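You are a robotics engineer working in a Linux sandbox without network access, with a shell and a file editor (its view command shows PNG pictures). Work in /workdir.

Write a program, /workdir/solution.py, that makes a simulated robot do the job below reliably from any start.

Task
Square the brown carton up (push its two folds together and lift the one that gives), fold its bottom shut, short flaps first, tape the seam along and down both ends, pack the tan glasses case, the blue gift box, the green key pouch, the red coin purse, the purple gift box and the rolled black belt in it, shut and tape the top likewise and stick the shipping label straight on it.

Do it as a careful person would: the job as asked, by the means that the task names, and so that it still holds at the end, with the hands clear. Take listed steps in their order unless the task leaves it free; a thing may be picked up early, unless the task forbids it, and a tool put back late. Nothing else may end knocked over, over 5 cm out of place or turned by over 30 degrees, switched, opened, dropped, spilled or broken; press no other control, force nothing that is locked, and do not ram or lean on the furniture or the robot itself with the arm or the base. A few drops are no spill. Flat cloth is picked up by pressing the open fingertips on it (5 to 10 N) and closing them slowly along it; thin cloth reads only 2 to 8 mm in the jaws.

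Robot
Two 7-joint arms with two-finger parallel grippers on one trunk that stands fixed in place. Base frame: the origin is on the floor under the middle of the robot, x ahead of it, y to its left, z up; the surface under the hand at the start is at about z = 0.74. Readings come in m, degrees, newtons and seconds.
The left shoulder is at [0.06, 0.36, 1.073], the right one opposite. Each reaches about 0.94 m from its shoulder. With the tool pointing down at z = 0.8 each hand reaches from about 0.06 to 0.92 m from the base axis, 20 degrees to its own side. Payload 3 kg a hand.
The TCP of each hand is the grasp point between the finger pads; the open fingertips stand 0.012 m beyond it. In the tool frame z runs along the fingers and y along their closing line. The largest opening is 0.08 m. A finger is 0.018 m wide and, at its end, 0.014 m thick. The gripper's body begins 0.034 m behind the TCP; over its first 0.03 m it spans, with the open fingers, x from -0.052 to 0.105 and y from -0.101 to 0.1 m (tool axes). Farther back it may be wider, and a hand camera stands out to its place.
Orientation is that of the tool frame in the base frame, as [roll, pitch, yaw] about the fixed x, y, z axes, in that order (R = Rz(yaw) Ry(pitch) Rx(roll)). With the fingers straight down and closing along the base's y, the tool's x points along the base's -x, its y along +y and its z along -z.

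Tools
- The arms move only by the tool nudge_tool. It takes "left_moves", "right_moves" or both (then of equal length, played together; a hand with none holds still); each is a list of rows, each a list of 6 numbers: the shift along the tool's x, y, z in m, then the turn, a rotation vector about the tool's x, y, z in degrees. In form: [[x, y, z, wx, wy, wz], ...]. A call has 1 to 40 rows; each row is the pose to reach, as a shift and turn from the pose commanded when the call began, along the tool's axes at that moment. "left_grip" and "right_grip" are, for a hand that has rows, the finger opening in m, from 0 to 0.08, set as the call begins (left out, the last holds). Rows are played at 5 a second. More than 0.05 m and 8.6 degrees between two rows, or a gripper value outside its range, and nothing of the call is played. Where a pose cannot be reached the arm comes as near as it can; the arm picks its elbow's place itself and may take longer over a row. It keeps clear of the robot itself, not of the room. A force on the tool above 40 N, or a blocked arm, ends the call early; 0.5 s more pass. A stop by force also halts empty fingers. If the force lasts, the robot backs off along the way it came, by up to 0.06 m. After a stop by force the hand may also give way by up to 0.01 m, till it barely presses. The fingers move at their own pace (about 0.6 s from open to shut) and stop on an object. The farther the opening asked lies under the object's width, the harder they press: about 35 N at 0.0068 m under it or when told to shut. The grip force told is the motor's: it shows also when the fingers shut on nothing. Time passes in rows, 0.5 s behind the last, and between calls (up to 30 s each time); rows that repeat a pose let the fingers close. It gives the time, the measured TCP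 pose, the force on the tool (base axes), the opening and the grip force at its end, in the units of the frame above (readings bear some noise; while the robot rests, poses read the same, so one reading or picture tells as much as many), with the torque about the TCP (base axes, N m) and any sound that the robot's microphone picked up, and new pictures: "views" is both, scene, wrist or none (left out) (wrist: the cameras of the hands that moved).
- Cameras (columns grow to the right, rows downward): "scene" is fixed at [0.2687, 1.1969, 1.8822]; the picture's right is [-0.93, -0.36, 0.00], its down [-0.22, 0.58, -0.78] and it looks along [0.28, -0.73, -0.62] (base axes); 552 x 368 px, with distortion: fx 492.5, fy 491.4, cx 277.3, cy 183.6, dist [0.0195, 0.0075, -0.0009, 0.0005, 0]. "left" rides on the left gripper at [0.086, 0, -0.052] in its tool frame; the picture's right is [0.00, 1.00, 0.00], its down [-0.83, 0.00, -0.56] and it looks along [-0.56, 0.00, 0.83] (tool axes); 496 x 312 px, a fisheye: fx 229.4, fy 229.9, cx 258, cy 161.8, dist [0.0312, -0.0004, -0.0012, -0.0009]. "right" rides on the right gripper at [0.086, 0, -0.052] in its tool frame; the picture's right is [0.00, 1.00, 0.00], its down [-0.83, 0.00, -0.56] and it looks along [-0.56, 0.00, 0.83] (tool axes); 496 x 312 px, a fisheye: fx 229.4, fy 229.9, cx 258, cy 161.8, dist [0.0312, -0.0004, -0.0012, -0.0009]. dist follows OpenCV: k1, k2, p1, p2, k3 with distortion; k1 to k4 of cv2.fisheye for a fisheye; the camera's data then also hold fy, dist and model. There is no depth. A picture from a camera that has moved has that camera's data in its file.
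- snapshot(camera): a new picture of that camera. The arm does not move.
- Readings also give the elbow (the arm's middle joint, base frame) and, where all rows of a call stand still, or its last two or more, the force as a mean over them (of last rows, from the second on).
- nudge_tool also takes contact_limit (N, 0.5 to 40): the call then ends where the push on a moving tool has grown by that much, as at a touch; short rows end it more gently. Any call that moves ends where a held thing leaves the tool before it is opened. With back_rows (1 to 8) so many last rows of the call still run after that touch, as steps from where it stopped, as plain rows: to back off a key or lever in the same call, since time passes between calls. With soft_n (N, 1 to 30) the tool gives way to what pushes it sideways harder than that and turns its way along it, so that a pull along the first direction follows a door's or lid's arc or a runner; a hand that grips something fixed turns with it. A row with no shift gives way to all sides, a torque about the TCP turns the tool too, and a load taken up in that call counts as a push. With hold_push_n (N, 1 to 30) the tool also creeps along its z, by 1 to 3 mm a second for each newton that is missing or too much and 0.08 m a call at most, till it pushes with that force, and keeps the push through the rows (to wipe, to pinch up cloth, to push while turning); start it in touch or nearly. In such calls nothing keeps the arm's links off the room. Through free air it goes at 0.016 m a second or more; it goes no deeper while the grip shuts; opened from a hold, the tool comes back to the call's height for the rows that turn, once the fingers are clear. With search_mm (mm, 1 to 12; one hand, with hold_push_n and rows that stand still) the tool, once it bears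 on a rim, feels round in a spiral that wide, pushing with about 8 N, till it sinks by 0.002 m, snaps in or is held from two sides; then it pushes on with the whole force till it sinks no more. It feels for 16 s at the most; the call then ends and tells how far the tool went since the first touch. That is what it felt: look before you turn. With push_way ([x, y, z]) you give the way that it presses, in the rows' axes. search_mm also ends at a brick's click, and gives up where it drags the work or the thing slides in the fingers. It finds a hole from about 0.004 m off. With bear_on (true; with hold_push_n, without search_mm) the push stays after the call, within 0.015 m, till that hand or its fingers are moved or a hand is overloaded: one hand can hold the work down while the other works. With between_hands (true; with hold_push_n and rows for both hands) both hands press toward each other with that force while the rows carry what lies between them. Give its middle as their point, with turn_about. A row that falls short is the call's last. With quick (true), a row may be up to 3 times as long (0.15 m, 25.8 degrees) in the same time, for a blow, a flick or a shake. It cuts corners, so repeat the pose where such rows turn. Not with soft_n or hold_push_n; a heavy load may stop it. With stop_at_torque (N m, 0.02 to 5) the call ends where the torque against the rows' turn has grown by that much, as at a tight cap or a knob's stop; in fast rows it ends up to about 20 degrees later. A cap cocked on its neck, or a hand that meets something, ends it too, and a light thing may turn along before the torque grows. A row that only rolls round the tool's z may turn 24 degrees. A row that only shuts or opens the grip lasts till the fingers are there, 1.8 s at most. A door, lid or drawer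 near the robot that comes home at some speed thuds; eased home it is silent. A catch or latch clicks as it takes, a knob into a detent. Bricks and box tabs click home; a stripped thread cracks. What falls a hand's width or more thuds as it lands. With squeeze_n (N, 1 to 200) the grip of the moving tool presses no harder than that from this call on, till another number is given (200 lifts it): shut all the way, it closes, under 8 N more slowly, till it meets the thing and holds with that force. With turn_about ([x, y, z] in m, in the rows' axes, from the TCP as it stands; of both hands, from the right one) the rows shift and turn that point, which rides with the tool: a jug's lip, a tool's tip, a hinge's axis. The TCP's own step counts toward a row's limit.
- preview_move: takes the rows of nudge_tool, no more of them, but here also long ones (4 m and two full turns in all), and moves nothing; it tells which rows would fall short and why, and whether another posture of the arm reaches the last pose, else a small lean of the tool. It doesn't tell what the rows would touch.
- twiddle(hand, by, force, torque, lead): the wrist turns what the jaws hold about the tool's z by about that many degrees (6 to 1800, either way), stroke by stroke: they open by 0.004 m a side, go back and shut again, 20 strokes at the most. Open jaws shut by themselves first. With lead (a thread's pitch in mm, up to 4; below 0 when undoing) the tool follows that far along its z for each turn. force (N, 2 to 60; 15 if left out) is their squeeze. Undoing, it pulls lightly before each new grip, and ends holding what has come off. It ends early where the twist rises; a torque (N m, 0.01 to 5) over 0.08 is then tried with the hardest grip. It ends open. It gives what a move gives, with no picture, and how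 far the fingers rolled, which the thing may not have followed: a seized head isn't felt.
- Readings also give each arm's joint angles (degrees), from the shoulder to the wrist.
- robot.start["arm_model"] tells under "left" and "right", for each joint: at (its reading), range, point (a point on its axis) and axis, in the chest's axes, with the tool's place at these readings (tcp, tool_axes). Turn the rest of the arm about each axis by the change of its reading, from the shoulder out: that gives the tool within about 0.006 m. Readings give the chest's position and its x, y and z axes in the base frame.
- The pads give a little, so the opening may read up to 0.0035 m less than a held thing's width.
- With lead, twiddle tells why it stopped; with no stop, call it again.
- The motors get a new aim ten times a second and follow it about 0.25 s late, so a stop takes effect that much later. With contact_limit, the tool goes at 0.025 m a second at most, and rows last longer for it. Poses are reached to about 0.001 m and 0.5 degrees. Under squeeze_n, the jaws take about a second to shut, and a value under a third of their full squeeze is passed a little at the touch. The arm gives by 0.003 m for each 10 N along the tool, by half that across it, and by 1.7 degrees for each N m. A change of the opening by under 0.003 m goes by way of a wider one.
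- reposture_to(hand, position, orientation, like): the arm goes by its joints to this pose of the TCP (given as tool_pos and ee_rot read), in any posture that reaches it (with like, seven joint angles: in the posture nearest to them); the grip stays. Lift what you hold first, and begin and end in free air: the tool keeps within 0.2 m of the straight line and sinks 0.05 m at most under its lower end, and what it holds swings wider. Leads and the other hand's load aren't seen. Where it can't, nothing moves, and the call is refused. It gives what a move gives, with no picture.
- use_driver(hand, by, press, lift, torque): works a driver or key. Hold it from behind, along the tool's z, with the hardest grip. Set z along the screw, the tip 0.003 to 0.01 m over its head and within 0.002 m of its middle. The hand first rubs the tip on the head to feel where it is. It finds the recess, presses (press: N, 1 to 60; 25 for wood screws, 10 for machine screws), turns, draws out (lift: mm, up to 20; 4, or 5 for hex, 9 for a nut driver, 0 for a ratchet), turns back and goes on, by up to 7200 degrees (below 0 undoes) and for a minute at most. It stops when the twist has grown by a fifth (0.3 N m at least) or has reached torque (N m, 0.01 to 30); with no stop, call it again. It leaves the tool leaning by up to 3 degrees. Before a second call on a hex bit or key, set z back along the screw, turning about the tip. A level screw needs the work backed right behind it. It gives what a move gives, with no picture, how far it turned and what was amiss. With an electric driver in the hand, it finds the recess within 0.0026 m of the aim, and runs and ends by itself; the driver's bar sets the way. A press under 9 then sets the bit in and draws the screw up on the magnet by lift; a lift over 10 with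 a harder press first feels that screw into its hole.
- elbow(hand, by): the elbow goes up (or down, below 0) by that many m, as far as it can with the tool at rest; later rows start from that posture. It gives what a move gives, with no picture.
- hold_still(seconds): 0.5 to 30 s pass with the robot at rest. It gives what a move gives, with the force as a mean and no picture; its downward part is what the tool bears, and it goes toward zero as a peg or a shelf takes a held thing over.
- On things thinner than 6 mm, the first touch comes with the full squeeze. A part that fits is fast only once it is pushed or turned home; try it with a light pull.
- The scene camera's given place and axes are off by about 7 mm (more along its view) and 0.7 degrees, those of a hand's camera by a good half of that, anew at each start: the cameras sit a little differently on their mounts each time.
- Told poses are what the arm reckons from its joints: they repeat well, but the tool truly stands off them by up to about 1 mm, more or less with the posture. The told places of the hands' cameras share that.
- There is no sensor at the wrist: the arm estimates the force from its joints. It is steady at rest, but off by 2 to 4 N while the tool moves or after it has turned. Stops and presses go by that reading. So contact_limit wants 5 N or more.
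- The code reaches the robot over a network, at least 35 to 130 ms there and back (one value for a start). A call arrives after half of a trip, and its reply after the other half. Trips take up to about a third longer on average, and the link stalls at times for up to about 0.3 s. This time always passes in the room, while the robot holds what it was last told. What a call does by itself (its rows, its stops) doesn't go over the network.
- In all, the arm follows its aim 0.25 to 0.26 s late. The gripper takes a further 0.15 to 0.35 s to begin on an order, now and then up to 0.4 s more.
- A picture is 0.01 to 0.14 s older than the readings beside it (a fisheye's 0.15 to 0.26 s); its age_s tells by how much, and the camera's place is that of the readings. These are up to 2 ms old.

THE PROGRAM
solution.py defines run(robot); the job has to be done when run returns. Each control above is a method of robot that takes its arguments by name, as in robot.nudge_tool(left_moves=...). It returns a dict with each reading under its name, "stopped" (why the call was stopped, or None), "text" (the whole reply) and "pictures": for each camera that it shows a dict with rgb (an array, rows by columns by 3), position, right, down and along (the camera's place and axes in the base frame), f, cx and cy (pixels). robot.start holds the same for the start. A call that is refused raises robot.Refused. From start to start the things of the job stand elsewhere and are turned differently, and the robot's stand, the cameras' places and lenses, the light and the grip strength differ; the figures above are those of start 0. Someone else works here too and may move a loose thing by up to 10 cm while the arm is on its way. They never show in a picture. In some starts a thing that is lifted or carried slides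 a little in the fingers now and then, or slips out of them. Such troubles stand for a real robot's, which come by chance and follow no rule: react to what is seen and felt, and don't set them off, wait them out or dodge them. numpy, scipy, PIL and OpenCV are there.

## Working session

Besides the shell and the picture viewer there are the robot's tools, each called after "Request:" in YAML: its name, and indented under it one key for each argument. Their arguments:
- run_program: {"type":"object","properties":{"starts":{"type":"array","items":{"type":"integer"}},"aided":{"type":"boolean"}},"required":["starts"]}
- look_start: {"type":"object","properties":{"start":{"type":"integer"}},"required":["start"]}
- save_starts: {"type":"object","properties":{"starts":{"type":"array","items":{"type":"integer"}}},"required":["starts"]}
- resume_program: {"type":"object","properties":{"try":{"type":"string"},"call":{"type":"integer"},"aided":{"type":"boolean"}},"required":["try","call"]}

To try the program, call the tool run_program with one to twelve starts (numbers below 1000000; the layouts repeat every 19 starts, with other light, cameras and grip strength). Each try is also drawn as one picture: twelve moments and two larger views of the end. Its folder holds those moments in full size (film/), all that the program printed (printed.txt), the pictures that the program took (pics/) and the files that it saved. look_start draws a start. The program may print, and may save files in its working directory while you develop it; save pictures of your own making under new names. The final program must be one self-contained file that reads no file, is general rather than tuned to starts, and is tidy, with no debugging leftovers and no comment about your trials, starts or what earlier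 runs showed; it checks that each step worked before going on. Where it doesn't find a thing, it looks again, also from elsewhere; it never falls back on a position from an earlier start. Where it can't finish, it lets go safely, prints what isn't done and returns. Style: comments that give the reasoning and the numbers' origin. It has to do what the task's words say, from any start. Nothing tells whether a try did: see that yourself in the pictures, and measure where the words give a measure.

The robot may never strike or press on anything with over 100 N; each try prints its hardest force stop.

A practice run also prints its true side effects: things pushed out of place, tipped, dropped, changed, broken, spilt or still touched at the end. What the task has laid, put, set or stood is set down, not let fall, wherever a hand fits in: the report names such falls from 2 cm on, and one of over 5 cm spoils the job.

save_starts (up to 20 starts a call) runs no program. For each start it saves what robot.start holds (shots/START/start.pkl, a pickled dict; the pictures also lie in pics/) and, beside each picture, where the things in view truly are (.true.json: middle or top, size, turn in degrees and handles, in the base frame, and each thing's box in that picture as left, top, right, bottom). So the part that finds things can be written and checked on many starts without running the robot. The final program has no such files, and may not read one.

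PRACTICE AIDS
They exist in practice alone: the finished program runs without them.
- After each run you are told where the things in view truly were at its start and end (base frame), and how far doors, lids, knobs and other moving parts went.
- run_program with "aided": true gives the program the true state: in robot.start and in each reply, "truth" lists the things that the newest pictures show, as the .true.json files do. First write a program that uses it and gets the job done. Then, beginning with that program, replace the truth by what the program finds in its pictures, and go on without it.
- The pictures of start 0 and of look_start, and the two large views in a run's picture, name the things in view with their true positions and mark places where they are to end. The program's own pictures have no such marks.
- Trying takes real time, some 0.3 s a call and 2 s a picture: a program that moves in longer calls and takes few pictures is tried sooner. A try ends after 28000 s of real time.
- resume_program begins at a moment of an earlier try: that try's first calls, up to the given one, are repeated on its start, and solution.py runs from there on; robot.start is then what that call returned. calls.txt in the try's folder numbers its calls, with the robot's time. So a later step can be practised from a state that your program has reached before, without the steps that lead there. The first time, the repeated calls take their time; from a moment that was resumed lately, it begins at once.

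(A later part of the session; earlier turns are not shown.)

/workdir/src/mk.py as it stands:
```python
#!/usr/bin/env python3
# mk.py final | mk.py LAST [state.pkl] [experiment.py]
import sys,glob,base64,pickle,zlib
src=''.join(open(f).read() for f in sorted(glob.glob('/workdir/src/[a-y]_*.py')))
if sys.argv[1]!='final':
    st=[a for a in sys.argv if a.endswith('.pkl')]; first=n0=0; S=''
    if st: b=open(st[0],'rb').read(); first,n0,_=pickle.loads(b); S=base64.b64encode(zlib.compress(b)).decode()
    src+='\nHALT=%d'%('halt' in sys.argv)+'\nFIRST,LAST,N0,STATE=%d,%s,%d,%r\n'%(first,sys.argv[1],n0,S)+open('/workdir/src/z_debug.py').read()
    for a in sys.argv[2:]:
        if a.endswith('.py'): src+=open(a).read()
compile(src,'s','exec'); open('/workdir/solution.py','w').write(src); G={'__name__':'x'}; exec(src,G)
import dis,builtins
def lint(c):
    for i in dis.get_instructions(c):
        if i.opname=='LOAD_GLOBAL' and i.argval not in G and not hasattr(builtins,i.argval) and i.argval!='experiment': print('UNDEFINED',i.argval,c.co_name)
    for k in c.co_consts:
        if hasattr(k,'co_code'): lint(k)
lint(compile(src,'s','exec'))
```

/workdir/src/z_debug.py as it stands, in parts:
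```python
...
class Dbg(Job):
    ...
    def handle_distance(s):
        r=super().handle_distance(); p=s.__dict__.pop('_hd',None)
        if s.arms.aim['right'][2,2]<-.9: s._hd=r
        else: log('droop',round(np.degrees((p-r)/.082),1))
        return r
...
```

```bash
cd /workdir; cat src/e_motions.py src/f_plan.py
```

```text
# ---------------------------------------------------------------------------- the hands' poses
# Each function gives tool poses in the frame of the thing that is worked on.

def pressing_flat(hand, depth):
    """Open fingertips on the flat carton's walls, whose top slopes from 14 to 8 mm toward the left."""
    height = 0.014 if hand == "right" else 0.011
    return at((0, SIDE[hand] * 0.11, height - depth), rot(Z, -90 * SIDE[hand]) @ DOWN)


def pushing_left_fold(angle, preload):
    """The fingers' sides against the low fold, while the short walls stand at this angle.

    They begin flush with the card's edges: a push on an outer corner would lock the carton shut.
    """
    rotation = rot(X, np.interp(angle, [10, 40], [-3.5, -10])) @ rot(Z, -90) @ DOWN
    fold = FOLD - WIDTH * (1 - cos(angle)) / 2
    heel, tip, *housing = np.array([[FINGER_HALF_WIDTH, 0, TIP], [-FINGER_HALF_WIDTH, 0, TIP],
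                                    [-0.052, 0, -0.05], [-0.052, 0, -0.1]]) @ rotation.T
    height = 0.001 - heel[2]
    # As the wall gets steep it meets the gripper's housing, which then does the pushing.
    y = max([fold - tip[1]] + [fold - (height + p[2] - BOARD) * cos(angle) / sin(angle) - p[1] for p in housing])
    return pose((0, y - preload, height), rotation)


def lifting_right_fold(angle, preload):
    """The outer fingertip on the short wall's edge, close to the high fold's crease.

    As the fold opens, its two edges form a notch that keeps the fingertip. The hand leans so that
    the inner finger clears the top wall, and rests on it in the end.
    """
    foot = pose((0, WIDTH * (1 + cos(angle)) / 2 - FOLD, BOARD), rot(X, -angle))
    return at(apply(foot, (0, preload - WIDTH, -0.0015)),
              rot(X, np.interp(angle, [60, 88], [8, 3])) @ DOWN, (0, -0.04, TIP))


def bending_walls(angle, depth):
    """Past square: the inner fingertip presses on the top wall and carries it along. The hand leans for reach."""
    rotation = rot(X, np.interp(angle, [90, 110], [2, -2])) @ rot(Y, np.interp(angle, [90, 131], [0, -18])) @ DOWN
    spot = (-FINGER_HALF_WIDTH, 0.08 - LENGTH / 2 - WIDTH * cos(angle), 2 * BOARD + WIDTH * sin(angle) - depth)
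    return at(spot, rotation, (FINGER_HALF_WIDTH, 0.04, TIP))


def clamping(hand, reach, up, roll, lean=0):
    """Fingertips against a wall that is reach from the carton's middle, the hand pointing inward.

    With roll 0 the fingers close along x; lean raises the wrist, about the fingertips' upper edge.
    """
    side, edge = SIDE[hand], FINGER_HALF_WIDTH * np.sign(lean)
    inward = np.column_stack([Z, -side * X, -side * Y])
    return pose((0, 0, up), rot(Y, roll)) @ at((0, side * reach, edge), inward @ rot(Y, -lean), (edge, 0, TIP))


def clamping_low(hand, room):
    """At a long wall, with the wrists raised so that the arms clear the table."""
    return clamping(hand, FLANK + room, 0.01, 0, 30)


def on_flap(hinge, angle, radius, proud):
    """(outward, up) of a place on a flap that is folded inward by angle, proud of its mid-plane."""
    return hinge - radius * sin(angle) + proud * cos(angle), radius * cos(angle) + proud * sin(angle)


def folding_short(hand, angle):
    """The inner finger folds a short flap. The frame is at the creases' height, the seam along y.

    The gripper with its camera is as deep as the carton is wide; 27 mm ahead of the middle it
    passes between the long flaps. Up to 90 degrees the fingertip's outer edge bears, then its inner.
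    """
    side = SIDE[hand]
    out, up = on_flap(END - BOARD / 2, angle, 0.055, 0.003)
    if angle < 0:
        out, up = END + 0.001 - FLAP * sin(angle), 0.055
    out += np.interp(angle, [90, 110], [FINGER_THICKNESS, 0])
    return at((0.027, side * out, up), DOWN, (0, -side * 0.04, TIP))


def folding_long(hand, angle):
    """Both fingertips fold a long flap. The frame is at the creases' height, the seam along x."""
    side = SIDE[hand]
    out, up = on_flap(FLANK - BOARD / 2, angle, 0.055, 0.003)
    if angle < 0:
        out, up = FLANK + 0.001 - FLAP * sin(angle), 0.055
    edge = FINGER_HALF_WIDTH * np.sign(angle - 62)
    return at((0, side * out, up), rot(X, -25 * side) @ rot(Z, -90 * side) @ DOWN, (edge, 0, TIP))


def spreading_long(hand, angle):
    """From inside, the fingers' sides draw a long flap outward by this angle."""
    side = SIDE[hand]
    out, up = on_flap(FLANK - BOARD / 2, -angle, 0.065, -BOARD / 2)
    return at((0, side * out, up), rot(X, -10 * side) @ rot(Z, -90 * side) @ DOWN, (FINGER_HALF_WIDTH, 0, TIP))


def spreading_short(hand, angle):
    """Astride a short flap, the inner finger draws it outward by this angle."""
    side = SIDE[hand]
    out, up = on_flap(END - BOARD / 2, -angle, 0.065, -BOARD / 2)
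    return at((0, side * out, up), DOWN, (0, -side * 0.03, TIP))


# The left hand holds the shut long flaps: first astride the seam, then from the side, off the tape.
HOLD_ASTRIDE = at((-0.06, 0, 0), rot(Y, -15) @ DOWN)
HOLD_ASIDE = at((0.03, 0.065, -0.003), rot(X, -35) @ rot(Z, -90) @ DOWN, (FINGER_HALF_WIDTH, 0, TIP))
ROLLER = np.array([-0.170, -0.034, 0])      # the roller's axle in the frame of the hand that holds the gun
ROLLER_RADIUS = 0.0125
ON_WALL = END + ROLLER_RADIUS               # the axle's distance from the middle as the roller meets an end wall


def taping(x, z, lean):
    """The gun's roller over the seam. With lean 0 the handle is upright; below 0 it leans to the robot."""
    return at((x, 0, z), rot(Z, 90) @ rot(X, lean) @ np.column_stack([Z, -Y, X]), ROLLER)


# Leaning by 15 degrees, and 8 mm ahead of the middle, the gripper just fits down into the carton.
PACK_LEAN, PACK_AHEAD = 15, 0.008


def grasping(item, turn, lean=PACK_LEAN, ahead=PACK_AHEAD):
    """The fingers shut across the item, ahead of its middle; with a lean above 0 the camera's side is raised."""
    return level(0, 0, turn, 0) @ pose((ahead, 0, item.grip_height), rot(Y, lean) @ DOWN)


def inside(y, height, tilt=0):
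    """The hand in the carton. The frame is on its floor, the seam along y."""
    return pose((PACK_AHEAD, y, height), rot(X, tilt) @ rot(Y, PACK_LEAN) @ DOWN)


# The label bends like three stiff thirds; the first stands out over the feeder's edge. Any flatter
# than this pitch, the wrist runs out of range and the gripper's body meets the carton's top.
TAB, TAB_PITCH, TAB_HELD = LABEL_LENGTH / 3, 55, 0.018


def pinching_tab(bend=TAB_PITCH):
    """(tool, opening) with the tab's end on the lower pad, while the tab is bent up by this angle.

    The frame is at the middle of the flat label. The tab is flush with the pads when they meet.
    """
    opening = 2 * TAB * sin(TAB_PITCH - bend)
    end = (-TAB / 2 - TAB * cos(bend), 0, TAB * sin(bend))
    return at(end, rot(Y, TAB_PITCH - 90) @ rot(Z, -90) @ DOWN, (0, -opening / 2, TIP - TAB_HELD)), opening


def laying_label(angle, room):
    """The held label's far end stays in place, room above the frame, while the rest sinks from this angle."""
    return shift(2 * TAB * (1 - cos(angle)), 0, 2 * TAB * sin(angle) + room) @ pinching_tab()[0]


def holding_label(height):
    """The right fingertips over the label's far third; the hand leans away from the left one."""
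    return at((TAB, 0, height), rot(Z, 135) @ rot(Y, -25) @ DOWN, (FINGER_HALF_WIDTH, 0, TIP))


# ---------------------------------------------------------------------------- planning

class Solid:
    """The room that a thing takes, as blocks (x0, x1, y0, y1, z0, z1, radius of the upright edges)."""

    def __init__(self, *blocks):
        blocks = np.array(blocks, float)
        self.centres = (blocks[:, 0:6:2] + blocks[:, 1:6:2]) / 2
        self.halves = (blocks[:, 1:6:2] - blocks[:, 0:6:2]) / 2
        self.radii = blocks[:, 6]
        rims = []
        for centre, half, radius in zip(self.centres, self.halves, self.radii):
            ring = rounded(*2 * half[:2], radius + 1e-6)
            for a, b in zip(ring, np.roll(ring, 1, 0)):
                count = int(np.linalg.norm(b - a) / 0.012 + 0.9)
                rims += [centre + np.r_[a + (b - a) * i / count, 0] for i in range(count)]
        self.rim = np.array(rims)

    def distance(self, place, points):
        beyond = abs(apply(inverse(place), points)[:, None] - self.centres) - self.halves
        flat = beyond[..., :2] + self.radii[:, None]
        flat = np.linalg.norm(np.maximum(flat, 0), axis=2) + np.minimum(flat.max(2), 0) - self.radii
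        both = np.stack([flat, beyond[..., 2]], 2)
        return (np.linalg.norm(np.maximum(both, 0), axis=2) + np.minimum(both.max(2), 0)).min()


def centred(half_x, half_y, z0, z1, radius=0.0):
    return -half_x, half_x, -half_y, half_y, z0, z1, radius


SOLIDS = {
    GUN: Solid((-0.122, 0.008, -0.011, 0.011, 0, 0.045, 0), (0.016, 0.126, -0.029, 0.081, 0, 0.058, 0.055),
               (0.098, 0.188, -0.047, 0.01, 0, 0.056, 0.012), (-0.022, 0.038, 0.03, 0.047, 0, 0.008, 0)),
    LABEL: Solid((-0.034, 0.086, -0.06, 0.06, 0, FEEDER_HEIGHT, 0), (-0.06, 0, -0.04, 0.04, 0.04, 0.078, 0)),
    **{name: Solid(centred(item.length / 2, item.width / 2, 0, item.height, item.width / 2 * item.round))
       for name, item in ITEMS.items()}}
FLAT_SOLID = Solid(centred(FLAP_END, FOLD, 0, 0.014))
SQUARING_ROOM = Solid(centred(FLAP_END, FOLD, 0, 0.05), centred(0.04, FOLD + 0.03, 0, 0.05))
ELBOW_ROOM = Solid(centred(0.07, 0.07, 0, 0.05, 0.07))      # round an item that a hand is to get at
TURNING_RADIUS = np.hypot(END, FLANK)
TURNING_ROOM = Solid(centred(TURNING_RADIUS, TURNING_RADIUS, 0, 0.05, TURNING_RADIUS))
# What the gun and the hanging label add to the hand that carries them, as points in its frame.
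GUN_LOAD = [apply(inverse(GUN_GRIP), SOLIDS[GUN].rim * [1, 1, k]) for k in (0, 2)]
LABEL_LOAD = prism(rectangle(-LABEL_WIDTH / 2, LABEL_WIDTH / 2, -0.02, 0), 0, LABEL_LENGTH)

# The height of the walls' middle: on the open top flaps, and on the shut bottom.
ON_FLAPS, ON_BOTTOM = FLAP_END, LONG_CREASE + 0.001
FLOOR = 2 * BOARD
SPREAD = -33                # flaps that were bent out by 70 degrees rest here


def standing(middle, short=None, long=None):
    """The shape and the solid of the standing carton, for these angles of its upper flaps."""
    top = middle + LONG_CREASE
    blocks = [centred(END, FLANK, 0, top + (BOARD if long is None else FLAP))]
    if SPREAD in np.ravel(long):
        blocks.append(centred(LENGTH / 2, FLANK + 0.05, top + 0.03, top + 0.075))
    if short == SPREAD:
        blocks.append(centred(END + 0.05, WIDTH / 2, top + 0.03, top + 0.075))
    return box_shape(middle, short, long), Solid(*blocks)


def lying(angle):
    """The same for the opened carton on its side."""
    return tube_shape(angle), Solid(centred(FLAP_END, END + 0.015 + WIDTH * cos(angle) / 2, 0, 2 * FLANK * sin(angle)))


def tent_card(points):
    """(solid, pose) of a card that leans back by about 20 degrees and covers these points of the map."""
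    place = max((level(*points[:, :2].mean(0), yaw) for yaw in range(-24, 25, 2)),
                key=lambda frame: apply(inverse(frame), points)[:, 0].min())
    x, y, _ = apply(inverse(place), points).T
    return Solid(*[(x.min() + z / 3, x.min() + 0.15, y.min(), y.max(), z, z + 0.06, 0) for z in sweep(0, 0.24, 0.06)]), place


def clearance(points, obstacles):
    """The least distance of the points from the (solid, pose) pairs."""
    return min([solid.distance(place, points) for solid, place in obstacles], default=1.0)


def gap(solid, place, obstacles):
    """The least distance of a solid from the obstacles; below 0 where one is in the other."""
    return min([min(other.distance(there, apply(place, solid.rim)), solid.distance(place, apply(there, other.rim)))
                for other, there in obstacles], default=1.0)


def swept(poses, points):
    return np.vstack([apply(tool, points) for tool in poses])


def things(places, names):
    return [(SOLIDS[name], places[name]) for name in names if name in places]


def station_at(y):
    """Where the carton is taped. Only near this line can the right arm both reach the far wall with
    the gun upright and fold up enough for the near one; it follows from the arm's joint ranges."""
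    left = max(y, 0)
    return level(0.645 - 0.15 * left, y, -12 + 35 * left)


def across(station):
    """The carton bottom up with its seam along y, so that each hand has a short flap."""
    return level(0.645, station[1, 3], -90)


def packing_place(station):
    """The same for the top; on the left it is brought near enough for the right hand to reach into it."""
    y = min(station[1, 3], 0.1)
    return level(0.645 - 0.45 * max(y, 0), y, -90)


def plan_station(places):
    """The station nearest the middle with room to turn the carton over and to reach gun and label."""
    fixed, carton, options = things(places, (GUN, LABEL)), standing(ON_FLAPS)[1], []
    fetching = swept([places[GUN] @ GUN_GRIP,
                      places[LABEL] @ shift(-0.02, 0, FEEDER_HEIGHT) @ pinching_tab(0)[0]], hand_points(0.06))
    for y in np.arange(-0.08, 0.165, 0.01):
        station = station_at(y)
        clamps = [station @ shift(z=ON_BOTTOM) @ clamping(hand, FLANK + room, 0.01, 0, 30)
                  for hand in HANDS for room in (0, 0.02)]
        room = min(gap(TURNING_ROOM, station, fixed), clearance(swept(clamps, hand_points(0.07)), fixed),
                   carton.distance(station, fetching),
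                   *(gap(carton, between(place(station), station, share), fixed)
                     for place in (across, packing_place) for share in (0, 0.3, 0.6)))
        crowd = sum(gap(TURNING_ROOM, station, [item]) < 0.015 for item in things(places, ITEMS))
        options.append((abs(y) + 0.05 * crowd + 20 * max(0, 0.02 - room), y))
    return station_at(min(options)[1])


def plan_drag(places):
    """A way for the flat carton to a place near the table's edge with room for the fingers at both folds.

    The gun and the feeder must not be touched; items cost extra, as they have to be moved first.
    """
    start, fixed, loose = places[CARTON], things(places, (GUN, LABEL)), things(places, ITEMS)
    hands = np.vstack([swept([pushing_left_fold(2, -0.01)], hand_points(0.04)),
                       swept([lifting_right_fold(2, -0.01)], hand_points(0.08)),
                       swept([shift(z=FLANK) @ clamping(hand, END + 0.025, 0.05, -55) for hand in HANDS],
                             hand_points(0.035))])
    goals = []
    for y, yaw in product(start[1, 3] + np.arange(-0.08, 0.085, 0.01), range(-15, 16, 5)):
        goal = level(0.615, y, yaw)
        room = min(gap(SQUARING_ROOM, goal, fixed), clearance(apply(goal, hands), fixed))
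        crowd = sum(gap(SQUARING_ROOM, goal, [item]) < 0.01 for item in loose)
        goals.append((0.3 * abs(y - start[1, 3]) + 0.002 * abs(yaw) + 0.05 * crowd + 20 * max(0, 0.015 - room), goal))
    goal = min(goals, key=lambda option: option[0])[1]
    ways = []
    for dx, dy, share in product((0, 0.03), np.arange(-0.03, 0.035, 0.01), (0, 0.5, 1)):
        via = pose(between(start, goal, 0.5)[:3, 3] + [dx, dy, 0], between(start, goal, share)[:3, :3])
        way = subdivide([start, via, goal], 0.015, 4)
        squeeze = max(0.006 - gap(FLAT_SOLID, place, fixed) for place in way)
        crowd = sum(gap(*item, [(FLAT_SOLID, place) for place in way]) < 0.003 for item in loose)
        ways.append((dx + abs(dy) + 0.02 * abs(share - 0.5) + 0.05 * crowd + 30 * max(0, squeeze), way))
    return min(ways, key=lambda option: option[0])[1]


APPROACH = shift(z=-0.07)       # from here the hand camera looks straight at what is to be gripped
UP = shift(z=0.07)
JAW_ROOM = 0.018                # the fingers open this much wider than the thing


def can_work(hand, tool, opening, obstacles):
    """Whether the hand can come to this pose, with 6 mm to spare all round."""
    flange = tool[:3, 3] - WRIST_TO_TCP * tool[:3, 2] - SHOULDER[hand]
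    along = flange @ tool[:3, 2]
    if np.hypot(along, np.sqrt(flange @ flange - along ** 2) - 0.088) > 0.713:     # upper arm and forearm
        return False
    points = swept([tool, tool @ shift(z=-0.03), tool @ APPROACH, shift(z=0.03) @ tool, UP @ tool], hand_points(opening))
    if points[:, 2].min() < TABLE + 0.002 or clearance(points, obstacles) < 0.006:
        return False
    postures = from_park(hand, [tool @ APPROACH, tool])
    return bool(postures) and clearance(arm_points(hand, postures[-1]), obstacles) > ARM_RADIUS


def hands_for(place):
    """The hands that may reach a place, the nearer first."""
    return sorted((hand for hand in HANDS if SIDE[hand] * place[1, 3] > -0.2),
                  key=lambda hand: -SIDE[hand] * place[1, 3])


def turns_for(place, spacing):
    """The ways the hand can be turned on a thing, those with the camera toward the robot first."""
    return sorted(range(0, 360, spacing), key=lambda turn: -(place @ level(0, 0, turn, 0))[0, 0])


class Hold(NamedTuple):
    """A hand on an item: the tool in the item's frame, the fingers' opening before they take hold,
    and the width that they then shut on (0 where they only press on its top)."""
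    hand: str
    tool: np.ndarray
    opening: float
    width: float = 0.0

    def works(self, place, obstacles):
        return can_work(self.hand, place @ self.tool, self.opening, obstacles)


def packing_hold(name, place, obstacles):
    """A grasp with which the item can go straight into the carton, or None."""
    item = ITEMS[name]
    if clearance(swept([shift(z=z) @ place for z in (0.05, 0.13)], SOLIDS[name].rim), obstacles) < 0.003:
        return None     # an end of it lies under the label's tab or under a spread flap
    holds = (Hold(hand, grasping(item, turn), item.width + JAW_ROOM, item.width)
             for hand, turn in product(hands_for(place), turns_for(place, 15 if item.round else 180)))
    return next((hold for hold in holds if hold.works(place, obstacles)), None)


def carrying_holds(name, place):
    """Grasps that only have to move the item, the most upright first."""
    item = ITEMS[name]
    spacing = 30 if item.round else 90 if item.length < 0.072 else 180
    for lean, hand, turn in product((0, 10, -10, 20, -20, 30, 38), hands_for(place), turns_for(place, spacing)):
        width = item.length if turn % 180 else item.width
        yield Hold(hand, grasping(item, turn, lean, 0), min(0.08, width + JAW_ROOM), width)


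def sliding_holds(name, place):
    """Fingertips on the item's top: on its middle, or nearer if that is out of reach.

    The hand always leans, for under flat fingertips an item may wedge; leaning, it also reaches farther.
    """
    tips = prism(rectangle(-FINGER_HALF_WIDTH, FINGER_HALF_WIDTH, -0.016, 0.016), TIP, TIP)[0]
    top = place[:3, 3] + ITEMS[name].height * Z
    for nearer, lean, hand in product(np.arange(0, 0.045, 0.006), (15, 25, 33, 40, 46, 52), hands_for(place)):
        way = (SHOULDER[hand] - top) * (1, 1, 0)
        spot = top + nearer * way / np.linalg.norm(way)
        if SOLIDS[name].distance(place, [spot - 0.01 * Z]) > -0.005:
            continue
        for toward, turn in product(range(0, 360, 20), turns_for(np.eye(4), 15)):
            rotation = rot(Z, toward) @ rot(Y, lean) @ rot(Z, turn) @ DOWN
            heights = tips @ rotation[2]
            lowest = tips[heights < heights.min() + 0.001].mean(0)
            yield Hold(hand, inverse(place) @ at(spot, rotation, lowest), 0.004)


def plan_shift(name, place, obstacles, reserved, bare, wedging):
    """(hold, goal) that brings an item to where it can be packed from, or at least picked up; or None.

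    The first of the reserved rooms is that of the open carton. Sliding is tried before carrying,
    as the fingers then need no room beside the item, unless it is one of those that have wedged.
    """
    solid = SOLIDS[name]

    def on_table(spot):
        return bare[cells(apply(spot, solid.rim))].all()

    def ready(spot, margin):
        rim = apply(spot, solid.rim)
        return (on_table(spot) and clearance(rim, obstacles) > margin and clearance(rim, reserved) > 0.02
                and all(packing_hold(name, shift(*error) @ spot, obstacles + reserved[:1])
                        for error in ((0.008, 0.006), (0.008, -0.006))))

    least = min(gap(solid, place, obstacles) - 0.001, 0.008)
    slides = []
    for heading in range(0, 360, 15):
        for distance in np.arange(0.01, 0.2, 0.01):
            spot = shift(distance * cos(heading), distance * sin(heading)) @ place
            if not on_table(spot) or gap(solid, spot, obstacles) < least:
                break
            slides.append(spot)
    spots = [level(x, y, yaw) for x, y, yaw in
             product(np.arange(0.58, 0.85, 0.02), place[1, 3] + np.arange(-0.4, 0.41, 0.02), range(0, 360, 30))]
    for options in (slides, spots):
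        options.sort(key=lambda spot: np.dot(apart(spot, place), (1, 0.0005)))
    presses, grasps = (list(islice((hold for hold in holds(name, place) if hold.works(place, obstacles)), 4))
                       for holds in (sliding_holds, carrying_holds))

    def graspable(spot):
        return any(hold.works(spot, obstacles) and hold.works(shift(0.01) @ spot, obstacles)
                   for hold in carrying_holds(name, spot))

    for holds, goals, good in (([] if name in wedging else presses, slides, lambda spot: ready(spot, 0.03)),
                               (grasps, spots, lambda spot: ready(spot, 0.035)),
                               (presses, slides, lambda spot: ready(spot, 0.008)),
                               ([] if grasps else presses, slides, graspable)):
        for goal in filter(good, goals if holds else []):
            for hold in holds:
                passed = [goal] if hold.width else subdivide([place, goal], 0.025, 90)[::-1]
                if all(hold.works(spot, obstacles) for spot in passed):
                    return hold, goal
    return None


def plan_toppling(name, place, obstacles):
    """(hold, goal) that draws the top of an upright item sideways, toward more room, until it tips over."""
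    def room(way):
        landing = apply(place, [(0, way * ITEMS[name].height, 0.01)])
        return min(clearance(landing, obstacles), landing[0, 0] - 0.55, 0.04) - 0.01 * landing[0, 0]

    goal = place @ shift(y=max((1, -1), key=room) * (ITEMS[name].width + 0.01))
    for hold in sliding_holds(name, place):
        if hold.works(place, obstacles) and hold.works(goal, obstacles):
            return hold, goal
    raise Trouble(f"the fingers cannot get at the {name}")


def plan_next_shift(name, places, around, reserved, bare, wedging):
    """(item, hold, goal) of the next move toward freeing this item: its own, or else a neighbour's.

    around(*names) gives all obstacles but those named.
    """
    plan = plan_shift(name, places[name], around(name), reserved, bare, wedging)
    if plan:
        return name, *plan
    neighbours = [other for other in ITEMS if other in places and other != name]
    for other in sorted(neighbours, key=lambda other: apart(places[other], places[name])[0])[:2]:
        wish = plan_shift(name, places[name], around(name, other), reserved, bare, wedging)
        if wish:
            lane = [(ELBOW_ROOM, between(places[name], wish[1], share)) for share in (0, 0.5, 1)]
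            plan = plan_shift(other, places[other], around(other), reserved + lane, bare, wedging)
            if plan:
                return other, *plan
    return None
```

```bash
cd /workdir; sed -i "s/round(np.degrees((p-r)\/.082),1)/round(np.degrees((p-r)\/.082)-1,1)/" src/z_debug.py; src/mk.py 25; nproc
```

```text
2
```

Request:
run_program:
  starts: [203,204,206,208,210,214]
  aided: true

```text
start 203: the program ran to its end; ended at 1177 s after 450 calls; force stops 0; side effects: none; picture: runs/068_start203/film.png
truly, at the start (base frame, m): brown carton middle [0.74, 0.131, 0.742], turned -94.0 degrees; tan glasses case middle [0.641, 0.493, 0.756], turned 31.0 degrees; brown carton inside top [0.696, 0.134, 0.828], turned -94.0 degrees; blue gift box middle [0.716, -0.388, 0.751], turned -26.0 degrees; green key pouch middle [0.584, -0.386, 0.751], turned 49.0 degrees; red coin purse middle [0.695, 0.333, 0.752], turned -156.0 degrees; purple gift box middle [0.837, -0.381, 0.754], turned 169.0 degrees; rolled black belt middle [0.59, 0.314, 0.755], turned -162.0 degrees; shipping label middle [0.821, 0.357, 0.815], turned -82.0 degrees; brown carton back bottom flap middle [0.635, -0.032, 0.752], turned to 0.0 degrees (shut 90.0, open 0.0); red tape gun middle [0.718, -0.228, 0.769], turned -10.0 degrees; brown carton left bottom flap middle [0.653, 0.172, 0.749], turned to 0.0 degrees (shut 90.0, open 0.0); brown carton back wall middle [0.729, -0.038, 0.752], turned to 178.0 degrees (shut 90.0, open 0.0); brown carton front bottom flap middle [0.646, 0.137, 0.742], turned to 0.0 degrees (shut 90.0, open 0.0); brown carton left wall middle [0.742, 0.166, 0.749], turned to 2.0 degrees (shut 90.0, open 0.0); brown carton back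 top flap middle [0.823, -0.044, 0.752], turned to 0.0 degrees (shut 90.0, open 0.0)
truly, at the end (base frame, m): brown carton middle [0.633, -0.081, 0.792], turned 168.0 degrees; shipping label middle [0.64, -0.041, 0.845], turned -102.0 degrees; red tape gun middle [0.711, -0.229, 0.769], turned -10.0 degrees; brown carton back top flap middle [0.655, 0.048, 0.843], turned to 90.0 degrees (shut 90.0, open 0.0); label feeder middle [0.847, 0.36, 0.777], turned -82.0 degrees; brown carton back wall middle [0.664, 0.09, 0.792], turned to 91.8 degrees (shut 90.0, open 0.0); brown carton front top flap middle [0.642, -0.039, 0.843], turned to 90.2 degrees (shut 90.0, open 0.0); brown carton right top flap middle [0.572, 0.022, 0.839], turned to 89.9 degrees (shut 90.0, open 0.0)
truly, parts that move: brown carton back bottom flap turns from 90 (shut) to 0 (open) degrees: 0 at the start, 0 to 90.2 on the way, 90 at the end; brown carton left bottom flap turns from 90 (shut) to 0 (open) degrees: 0 at the start, 0 to 149.1 on the way, 89.7 at the end; brown carton back wall turns from 90 (shut) to 0 (open) degrees: 178 at the start, 48.2 to 178 on the way, 91.8 at the end; brown carton front bottom flap turns from 90 (shut) to 0 (open) degrees: 0 at the start, -0.1 to 90.3 on the way, 90 at the end; brown carton left wall turns from 90 (shut) to 0 (open) degrees: 2 at the start, 2 to 131.8 on the way, 88.2 at the end; brown carton back top flap turns from 90 (shut) to 0 (open) degrees: 0 at the start, -67.1 to 90.1 on the way, 90 at the end; brown carton left top flap turns from 90 (shut) to 0 (open) degrees: 0 at the start, -68.6 to 142.7 on the way, 89.9 at the end; brown carton right bottom flap turns from 90 (shut) to 0 (open) degrees: -0 at the start, -0 to 149.7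 on the way, 89.7 at the end

start 204: the program ran to its end; ended at 825 s after 310 calls; force stops 0; side effects: order keys was dropped, not set down; green key pouch was let fall 13 cm into its place; picture: runs/068_start204/film.png
truly, at the start (base frame, m): tan glasses case middle [0.595, 0.487, 0.756], turned 85.0 degrees; brown carton inside top [0.678, 0.226, 0.828], turned -99.0 degrees; blue gift box middle [0.69, -0.403, 0.751], turned 49.0 degrees; green key pouch middle [0.643, -0.31, 0.751], turned 1.0 degrees; red coin purse middle [0.733, 0.552, 0.752], turned -172.0 degrees; purple gift box middle [0.82, -0.335, 0.754], turned 39.0 degrees; rolled black belt middle [0.715, 0.412, 0.755], turned 70.0 degrees; shipping label middle [0.856, 0.486, 0.815], turned -108.0 degrees; brown carton left bottom flap middle [0.638, 0.267, 0.749], turned to 0.0 degrees (shut 90.0, open 0.0); brown carton back bottom flap middle [0.603, 0.065, 0.752], turned to 0.0 degrees (shut 90.0, open 0.0); brown carton front bottom flap middle [0.629, 0.233, 0.742], turned to 0.0 degrees (shut 90.0, open 0.0); brown carton left wall middle [0.727, 0.254, 0.749], turned to 2.0 degrees (shut 90.0, open 0.0); brown carton right wall middle [0.691, 0.016, 0.745], turned to 2.0 degrees (shut 90.0, open 0.0); brown carton back wall middle [0.696, 0.051, 0.752], turned to 178.0 degrees (shut 90.0, open 0.0); label feeder middle [0.881, 0.478, 0.777], turned -108.0 degrees
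truly, at the end (base frame, m): brown carton middle [0.54, 0.046, 0.792], turned 88.0 degrees; tan glasses case middle [0.595, 0.487, 0.756], turned 85.0 degrees; brown carton inside top [0.627, 0.043, 0.748], turned 88.0 degrees; blue gift box middle [0.628, 0.137, 0.758], turned 0.0 degrees; green key pouch middle [0.644, -0.214, 0.797], turned 2.0 degrees; red coin purse middle [0.627, -0.049, 0.759], turned 0.0 degrees; purple gift box middle [0.82, -0.335, 0.754], turned 39.0 degrees; rolled black belt middle [0.715, 0.412, 0.755], turned 70.0 degrees; shipping label middle [0.856, 0.486, 0.815], turned -108.0 degrees; brown carton right top flap middle [0.632, 0.191, 0.876], turned to -32.6 degrees (shut 90.0, open 0.0); brown carton left top flap middle [0.622, -0.099, 0.876], turned to -32.5 degrees (shut 90.0, open 0.0); brown carton right wall middle [0.632, 0.168, 0.792], turned to 87.7 degrees (shut 90.0, open 0.0); brown carton front top flap middle [0.517, 0.047, 0.88], turned to -32.0 degrees (shut 90.0, open 0.0); red tape gun middle [0.727, -0.195, 0.769], turned 5.0 degrees; brown carton left wall middle [0.622, -0.076, 0.792], turned to 87.7 degrees (shut 90.0, open 0.0); brown carton right bottom flap middle [0.632, 0.125, 0.746], turned to 89.9 degrees (shut 90.0, open 0.0)
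truly, parts that move: brown carton left bottom flap turns from 90 (shut) to 0 (open) degrees: 0 at the start, 0 to 149.1 on the way, 89.9 at the end; brown carton back bottom flap turns from 90 (shut) to 0 (open) degrees: 0 at the start, 0 to 90.2 on the way, 90 at the end; brown carton front bottom flap turns from 90 (shut) to 0 (open) degrees: 0 at the start, 0 to 90.3 on the way, 90.1 at the end; brown carton left wall turns from 90 (shut) to 0 (open) degrees: 2 at the start, 2 to 131.7 on the way, 87.7 at the end; brown carton right wall turns from 90 (shut) to 0 (open) degrees: 2 at the start, 2 to 131.7 on the way, 87.7 at the end; brown carton back wall turns from 90 (shut) to 0 (open) degrees: 178 at the start, 48.3 to 178 on the way, 92.3 at the end; brown carton back top flap turns from 90 (shut) to 0 (open) degrees: 0 at the start, -67.4 to 0.9 on the way, -31.9 at the end; brown carton front top flap turns from 90 (shut) to 0 (open) degrees: 0 at the start, -67.2 to 1.4 on the way, -32 at the end

start 206: the program ran to its end; ended at 1182 s after 438 calls; force stops 0; side effects: none; picture: runs/068_start206/film.png
truly, at the start (base frame, m): brown carton middle [0.669, 0.104, 0.742], turned -92.0 degrees; tan glasses case middle [0.71, 0.363, 0.756], turned -109.0 degrees; brown carton inside top [0.624, 0.106, 0.828], turned -92.0 degrees; blue gift box middle [0.634, -0.452, 0.751], turned 81.0 degrees; green key pouch middle [0.746, -0.416, 0.751], turned -7.0 degrees; red coin purse middle [0.595, 0.32, 0.752], turned -87.0 degrees; purple gift box middle [0.917, -0.451, 0.754], turned -139.0 degrees; rolled black belt middle [0.601, 0.54, 0.755], turned -67.0 degrees; shipping label middle [0.83, 0.424, 0.815], turned -101.0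 degrees; brown carton back wall middle [0.664, -0.065, 0.752], turned to 178.0 degrees (shut 90.0, open 0.0); brown carton back bottom flap middle [0.57, -0.063, 0.752], turned to 0.0 degrees (shut 90.0, open 0.0); brown carton back top flap middle [0.758, -0.068, 0.752], turned to 0.0 degrees (shut 90.0, open 0.0); red tape gun middle [0.777, -0.269, 0.769], turned 7.0 degrees; brown carton left bottom flap middle [0.58, 0.142, 0.749], turned to 0.0 degrees (shut 90.0, open 0.0); brown carton left wall middle [0.67, 0.139, 0.749], turned to 2.0 degrees (shut 90.0, open 0.0); brown carton front bottom flap middle [0.575, 0.107, 0.742], turned to 0.0 degrees (shut 90.0, open 0.0)
truly, at the end (base frame, m): brown carton middle [0.633, -0.091, 0.792], turned 168.0 degrees; shipping label middle [0.637, -0.047, 0.845], turned -102.0 degrees; red tape gun middle [0.768, -0.267, 0.769], turned 9.0 degrees; brown carton front top flap middle [0.642, -0.048, 0.843], turned to 90.2 degrees (shut 90.0, open 0.0); brown carton back top flap middle [0.656, 0.038, 0.843], turned to 90.0 degrees (shut 90.0, open 0.0); label feeder middle [0.855, 0.419, 0.777], turned -101.0 degrees; brown carton back wall middle [0.665, 0.08, 0.792], turned to 91.8 degrees (shut 90.0, open 0.0); brown carton right top flap middle [0.572, 0.013, 0.839], turned to 89.9 degrees (shut 90.0, open 0.0)
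truly, parts that move: brown carton back wall turns from 90 (shut) to 0 (open) degrees: 178 at the start, 48.6 to 178 on the way, 91.8 at the end; brown carton back bottom flap turns from 90 (shut) to 0 (open) degrees: 0 at the start, 0 to 90.2 on the way, 90 at the end; brown carton back top flap turns from 90 (shut) to 0 (open) degrees: 0 at the start, -67.3 to 90.1 on the way, 90 at the end; brown carton left bottom flap turns from 90 (shut) to 0 (open) degrees: 0 at the start, 0 to 149.9 on the way, 89.7 at the end; brown carton left wall turns from 90 (shut) to 0 (open) degrees: 2 at the start, 2 to 131.4 on the way, 88.2 at the end; brown carton front bottom flap turns from 90 (shut) to 0 (open) degrees: 0 at the start, 0 to 90.3 on the way, 90 at the end; brown carton front top flap turns from 90 (shut) to 0 (open) degrees: 0 at the start, -67.5 to 90.3 on the way, 90.2 at the end; brown carton left top flap turns from 90 (shut) to 0 (open) degrees: 0 at the start, -68.3 to 142.7 on the way, 89.9 at the end

start 208: the program ran to its end; ended at 1245 s after 474 calls; force stops 0; side effects: none; picture: runs/068_start208/film.png
truly, at the start (base frame, m): tan glasses case middle [0.811, 0.472, 0.756], turned -163.0 degrees; brown carton inside top [0.693, 0.085, 0.828], turned -90.0 degrees; blue gift box middle [0.788, -0.481, 0.751], turned 73.0 degrees; green key pouch middle [0.625, -0.495, 0.751], turned 34.0 degrees; red coin purse middle [0.627, 0.459, 0.752], turned -164.0 degrees; purple gift box middle [0.894, -0.499, 0.754], turned -22.0 degrees; rolled black belt middle [0.625, 0.331, 0.755], turned 91.0 degrees; shipping label middle [0.848, 0.35, 0.815], turned -90.0 degrees; brown carton right bottom flap middle [0.648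, -0.12, 0.745], turned to -0.0 degrees (shut 90.0, open 0.0); brown carton back bottom flap middle [0.644, -0.085, 0.752], turned to 0.0 degrees (shut 90.0, open 0.0); brown carton left bottom flap middle [0.648, 0.12, 0.749], turned to 0.0 degrees (shut 90.0, open 0.0); brown carton front bottom flap middle [0.644, 0.085, 0.742], turned to 0.0 degrees (shut 90.0, open 0.0); brown carton back wall middle [0.738, -0.085, 0.752], turned to 178.0 degrees (shut 90.0, open 0.0); red tape gun middle [0.752, -0.3, 0.769], turned 0.0 degrees; brown carton left wall middle [0.738, 0.12, 0.749], turned to 2.0 degrees (shut 90.0, open 0.0); brown carton back top flap middle [0.832, -0.085, 0.752], turned to 0.0 degrees (shut 90.0, open 0.0)
truly, at the end (base frame, m): brown carton middle [0.634, -0.092, 0.792], turned 168.0 degrees; shipping label middle [0.636, -0.049, 0.845], turned -103.0 degrees; red tape gun middle [0.745, -0.298, 0.769], turned 1.0 degrees; brown carton front top flap middle [0.643, -0.05, 0.843], turned to 90.2 degrees (shut 90.0, open 0.0); brown carton back top flap middle [0.656, 0.036, 0.843], turned to 90.1 degrees (shut 90.0, open 0.0); brown carton back wall middle [0.665, 0.078, 0.792], turned to 91.8 degrees (shut 90.0, open 0.0); label feeder middle [0.874, 0.35, 0.777], turned -90.0 degrees; brown carton right top flap middle [0.573, 0.011, 0.839], turned to 89.9 degrees (shut 90.0, open 0.0)
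truly, parts that move: brown carton right bottom flap turns from 90 (shut) to 0 (open) degrees: -0 at the start, -0 to 149.9 on the way, 89.7 at the end; brown carton back bottom flap turns from 90 (shut) to 0 (open) degrees: 0 at the start, 0 to 90.1 on the way, 90 at the end; brown carton left bottom flap turns from 90 (shut) to 0 (open) degrees: 0 at the start, 0 to 149.8 on the way, 89.7 at the end; brown carton front bottom flap turns from 90 (shut) to 0 (open) degrees: 0 at the start, 0 to 90.3 on the way, 90 at the end; brown carton back wall turns from 90 (shut) to 0 (open) degrees: 178 at the start, 48.4 to 178 on the way, 91.8 at the end; brown carton left wall turns from 90 (shut) to 0 (open) degrees: 2 at the start, 2 to 131.6 on the way, 88.2 at the end; brown carton back top flap turns from 90 (shut) to 0 (open) degrees: 0 at the start, -68 to 90.3 on the way, 90.1 at the end; brown carton left top flap turns from 90 (shut) to 0 (open) degrees: 0 at the start, -68.6 to 142.7 on the way, 89.9 at the end

start 210: the program ran to its end; ended at 1248 s after 483 calls; force stops 0; side effects: none; picture: runs/068_start210/film.png
truly, at the start (base frame, m): tan glasses case middle [0.614, 0.364, 0.756], turned -32.0 degrees; brown carton inside top [0.686, 0.086, 0.828], turned -88.0 degrees; blue gift box middle [0.786, -0.384, 0.751], turned 0.0 degrees; green key pouch middle [0.627, -0.434, 0.751], turned 93.0 degrees; red coin purse middle [0.825, 0.293, 0.752], turned -173.0 degrees; purple gift box middle [0.922, -0.465, 0.754], turned -127.0 degrees; rolled black belt middle [0.628, 0.246, 0.755], turned -6.0 degrees; shipping label middle [0.79, 0.422, 0.815], turned -105.0 degrees; red tape gun middle [0.731, -0.266, 0.769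], turned -4.0 degrees; brown carton back bottom flap middle [0.643, -0.085, 0.752], turned to 0.0 degrees (shut 90.0, open 0.0); brown carton left bottom flap middle [0.64, 0.12, 0.749], turned to 0.0 degrees (shut 90.0, open 0.0); brown carton back wall middle [0.737, -0.082, 0.752], turned to 178.0 degrees (shut 90.0, open 0.0); brown carton left wall middle [0.73, 0.123, 0.749], turned to 2.0 degrees (shut 90.0, open 0.0); brown carton front bottom flap middle [0.637, 0.084, 0.742], turned to 0.0 degrees (shut 90.0, open 0.0); label feeder middle [0.816, 0.415, 0.777], turned -105.0 degrees; brown carton left top flap middle [0.819, 0.126, 0.749], turned to 0.0 degrees (shut 90.0, open 0.0)
truly, at the end (base frame, m): brown carton middle [0.633, -0.091, 0.792], turned 168.0 degrees; shipping label middle [0.642, -0.049, 0.845], turned -102.0 degrees; red tape gun middle [0.727, -0.265, 0.769], turned -3.0 degrees; label feeder middle [0.816, 0.415, 0.777], turned -105.0 degrees; brown carton front top flap middle [0.642, -0.049, 0.843], turned to 90.2 degrees (shut 90.0, open 0.0); brown carton back top flap middle [0.655, 0.038, 0.843], turned to 89.9 degrees (shut 90.0, open 0.0); brown carton back wall middle [0.664, 0.08, 0.792], turned to 91.8 degrees (shut 90.0, open 0.0); brown carton right top flap middle [0.572, 0.012, 0.839], turned to 89.9 degrees (shut 90.0, open 0.0)
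truly, parts that move: brown carton back bottom flap turns from 90 (shut) to 0 (open) degrees: 0 at the start, 0 to 90.1 on the way, 90 at the end; brown carton left bottom flap turns from 90 (shut) to 0 (open) degrees: 0 at the start, 0 to 150.4 on the way, 89.7 at the end; brown carton back wall turns from 90 (shut) to 0 (open) degrees: 178 at the start, 48 to 178 on the way, 91.8 at the end; brown carton left wall turns from 90 (shut) to 0 (open) degrees: 2 at the start, 2 to 132 on the way, 88.2 at the end; brown carton front bottom flap turns from 90 (shut) to 0 (open) degrees: 0 at the start, -0.2 to 90.3 on the way, 90 at the end; brown carton left top flap turns from 90 (shut) to 0 (open) degrees: 0 at the start, -67.7 to 142.8 on the way, 89.9 at the end; brown carton back top flap turns from 90 (shut) to 0 (open) degrees: 0 at the start, -67.4 to 90.1 on the way, 89.9 at the end; brown carton front top flap turns from 90 (shut) to 0 (open) degrees: 0 at the start, -67.4 to 90.3 on the way, 90.2 at the end

start 214: the program ran to its end; ended at 1196 s after 459 calls; force stops 0; side effects: none; picture: runs/068_start214/film.png
truly, at the start (base frame, m): brown carton middle [0.743, 0.198, 0.742], turned -98.0 degrees; tan glasses case middle [0.701, 0.576, 0.756], turned 5.0 degrees; brown carton inside top [0.699, 0.204, 0.828], turned -98.0 degrees; blue gift box middle [0.823, -0.374, 0.751], turned -111.0 degrees; green key pouch middle [0.696, -0.303, 0.751], turned -1.0 degrees; red coin purse middle [0.74, 0.378, 0.752], turned -2.0 degrees; purple gift box middle [0.921, -0.34, 0.754], turned -179.0 degrees; rolled black belt middle [0.63, 0.402, 0.755], turned -79.0 degrees; shipping label middle [0.868, 0.401, 0.815], turned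 -89.0 degrees; brown carton back bottom flap middle [0.627, 0.042, 0.752], turned to 0.0 degrees (shut 90.0, open 0.0); brown carton back wall middle [0.72, 0.029, 0.752], turned to 178.0 degrees (shut 90.0, open 0.0); brown carton left bottom flap middle [0.659, 0.245, 0.749], turned to 0.0 degrees (shut 90.0, open 0.0); red tape gun middle [0.725, -0.173, 0.769], turned 5.0 degrees; brown carton front bottom flap middle [0.65, 0.21, 0.742], turned to 0.0 degrees (shut 90.0, open 0.0); brown carton left wall middle [0.748, 0.232, 0.749], turned to 2.0 degrees (shut 90.0, open 0.0); brown carton back top flap middle [0.813, 0.017, 0.752], turned to 0.0 degrees (shut 90.0, open 0.0)
truly, at the end (base frame, m): brown carton middle [0.627, -0.02, 0.792], turned 171.0 degrees; shipping label middle [0.637, 0.023, 0.845], turned -98.0 degrees; brown carton back top flap middle [0.643, 0.11, 0.843], turned to 89.9 degrees (shut 90.0, open 0.0); brown carton back wall middle [0.649, 0.152, 0.792], turned to 91.7 degrees (shut 90.0, open 0.0); brown carton right top flap middle [0.561, 0.08, 0.839], turned to 89.9 degrees (shut 90.0, open 0.0); brown carton right wall middle [0.518, 0.085, 0.792], turned to 88.3 degrees (shut 90.0, open 0.0); red tape gun middle [0.718, -0.174, 0.769], turned 6.0 degrees; brown carton left top flap middle [0.716, 0.053, 0.839], turned to 89.9 degrees (shut 90.0, open 0.0); brown carton front top flap middle [0.634, 0.023, 0.843], turned to 90.2 degrees (shut 90.0, open 0.0)
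truly, parts that move: brown carton back bottom flap turns from 90 (shut) to 0 (open) degrees: 0 at the start, 0 to 90.2 on the way, 90 at the end; brown carton back wall turns from 90 (shut) to 0 (open) degrees: 178 at the start, 48.5 to 178 on the way, 91.7 at the end; brown carton left bottom flap turns from 90 (shut) to 0 (open) degrees: 0 at the start, 0 to 150.1 on the way, 89.7 at the end; brown carton front bottom flap turns from 90 (shut) to 0 (open) degrees: 0 at the start, 0 to 90.3 on the way, 90 at the end; brown carton left wall turns from 90 (shut) to 0 (open) degrees: 2 at the start, 2 to 131.5 on the way, 88.3 at the end; brown carton back top flap turns from 90 (shut) to 0 (open) degrees: 0 at the start, -67.7 to 90.1 on the way, 89.9 at the end; brown carton front top flap turns from 90 (shut) to 0 (open) degrees: 0 at the start, -67.7 to 90.3 on the way, 90.2 at the end; brown carton right bottom flap turns from 90 (shut) to 0 (open) degrees: -0 at the start, -0 to 150.4 on the way, 89.7 at the end
```

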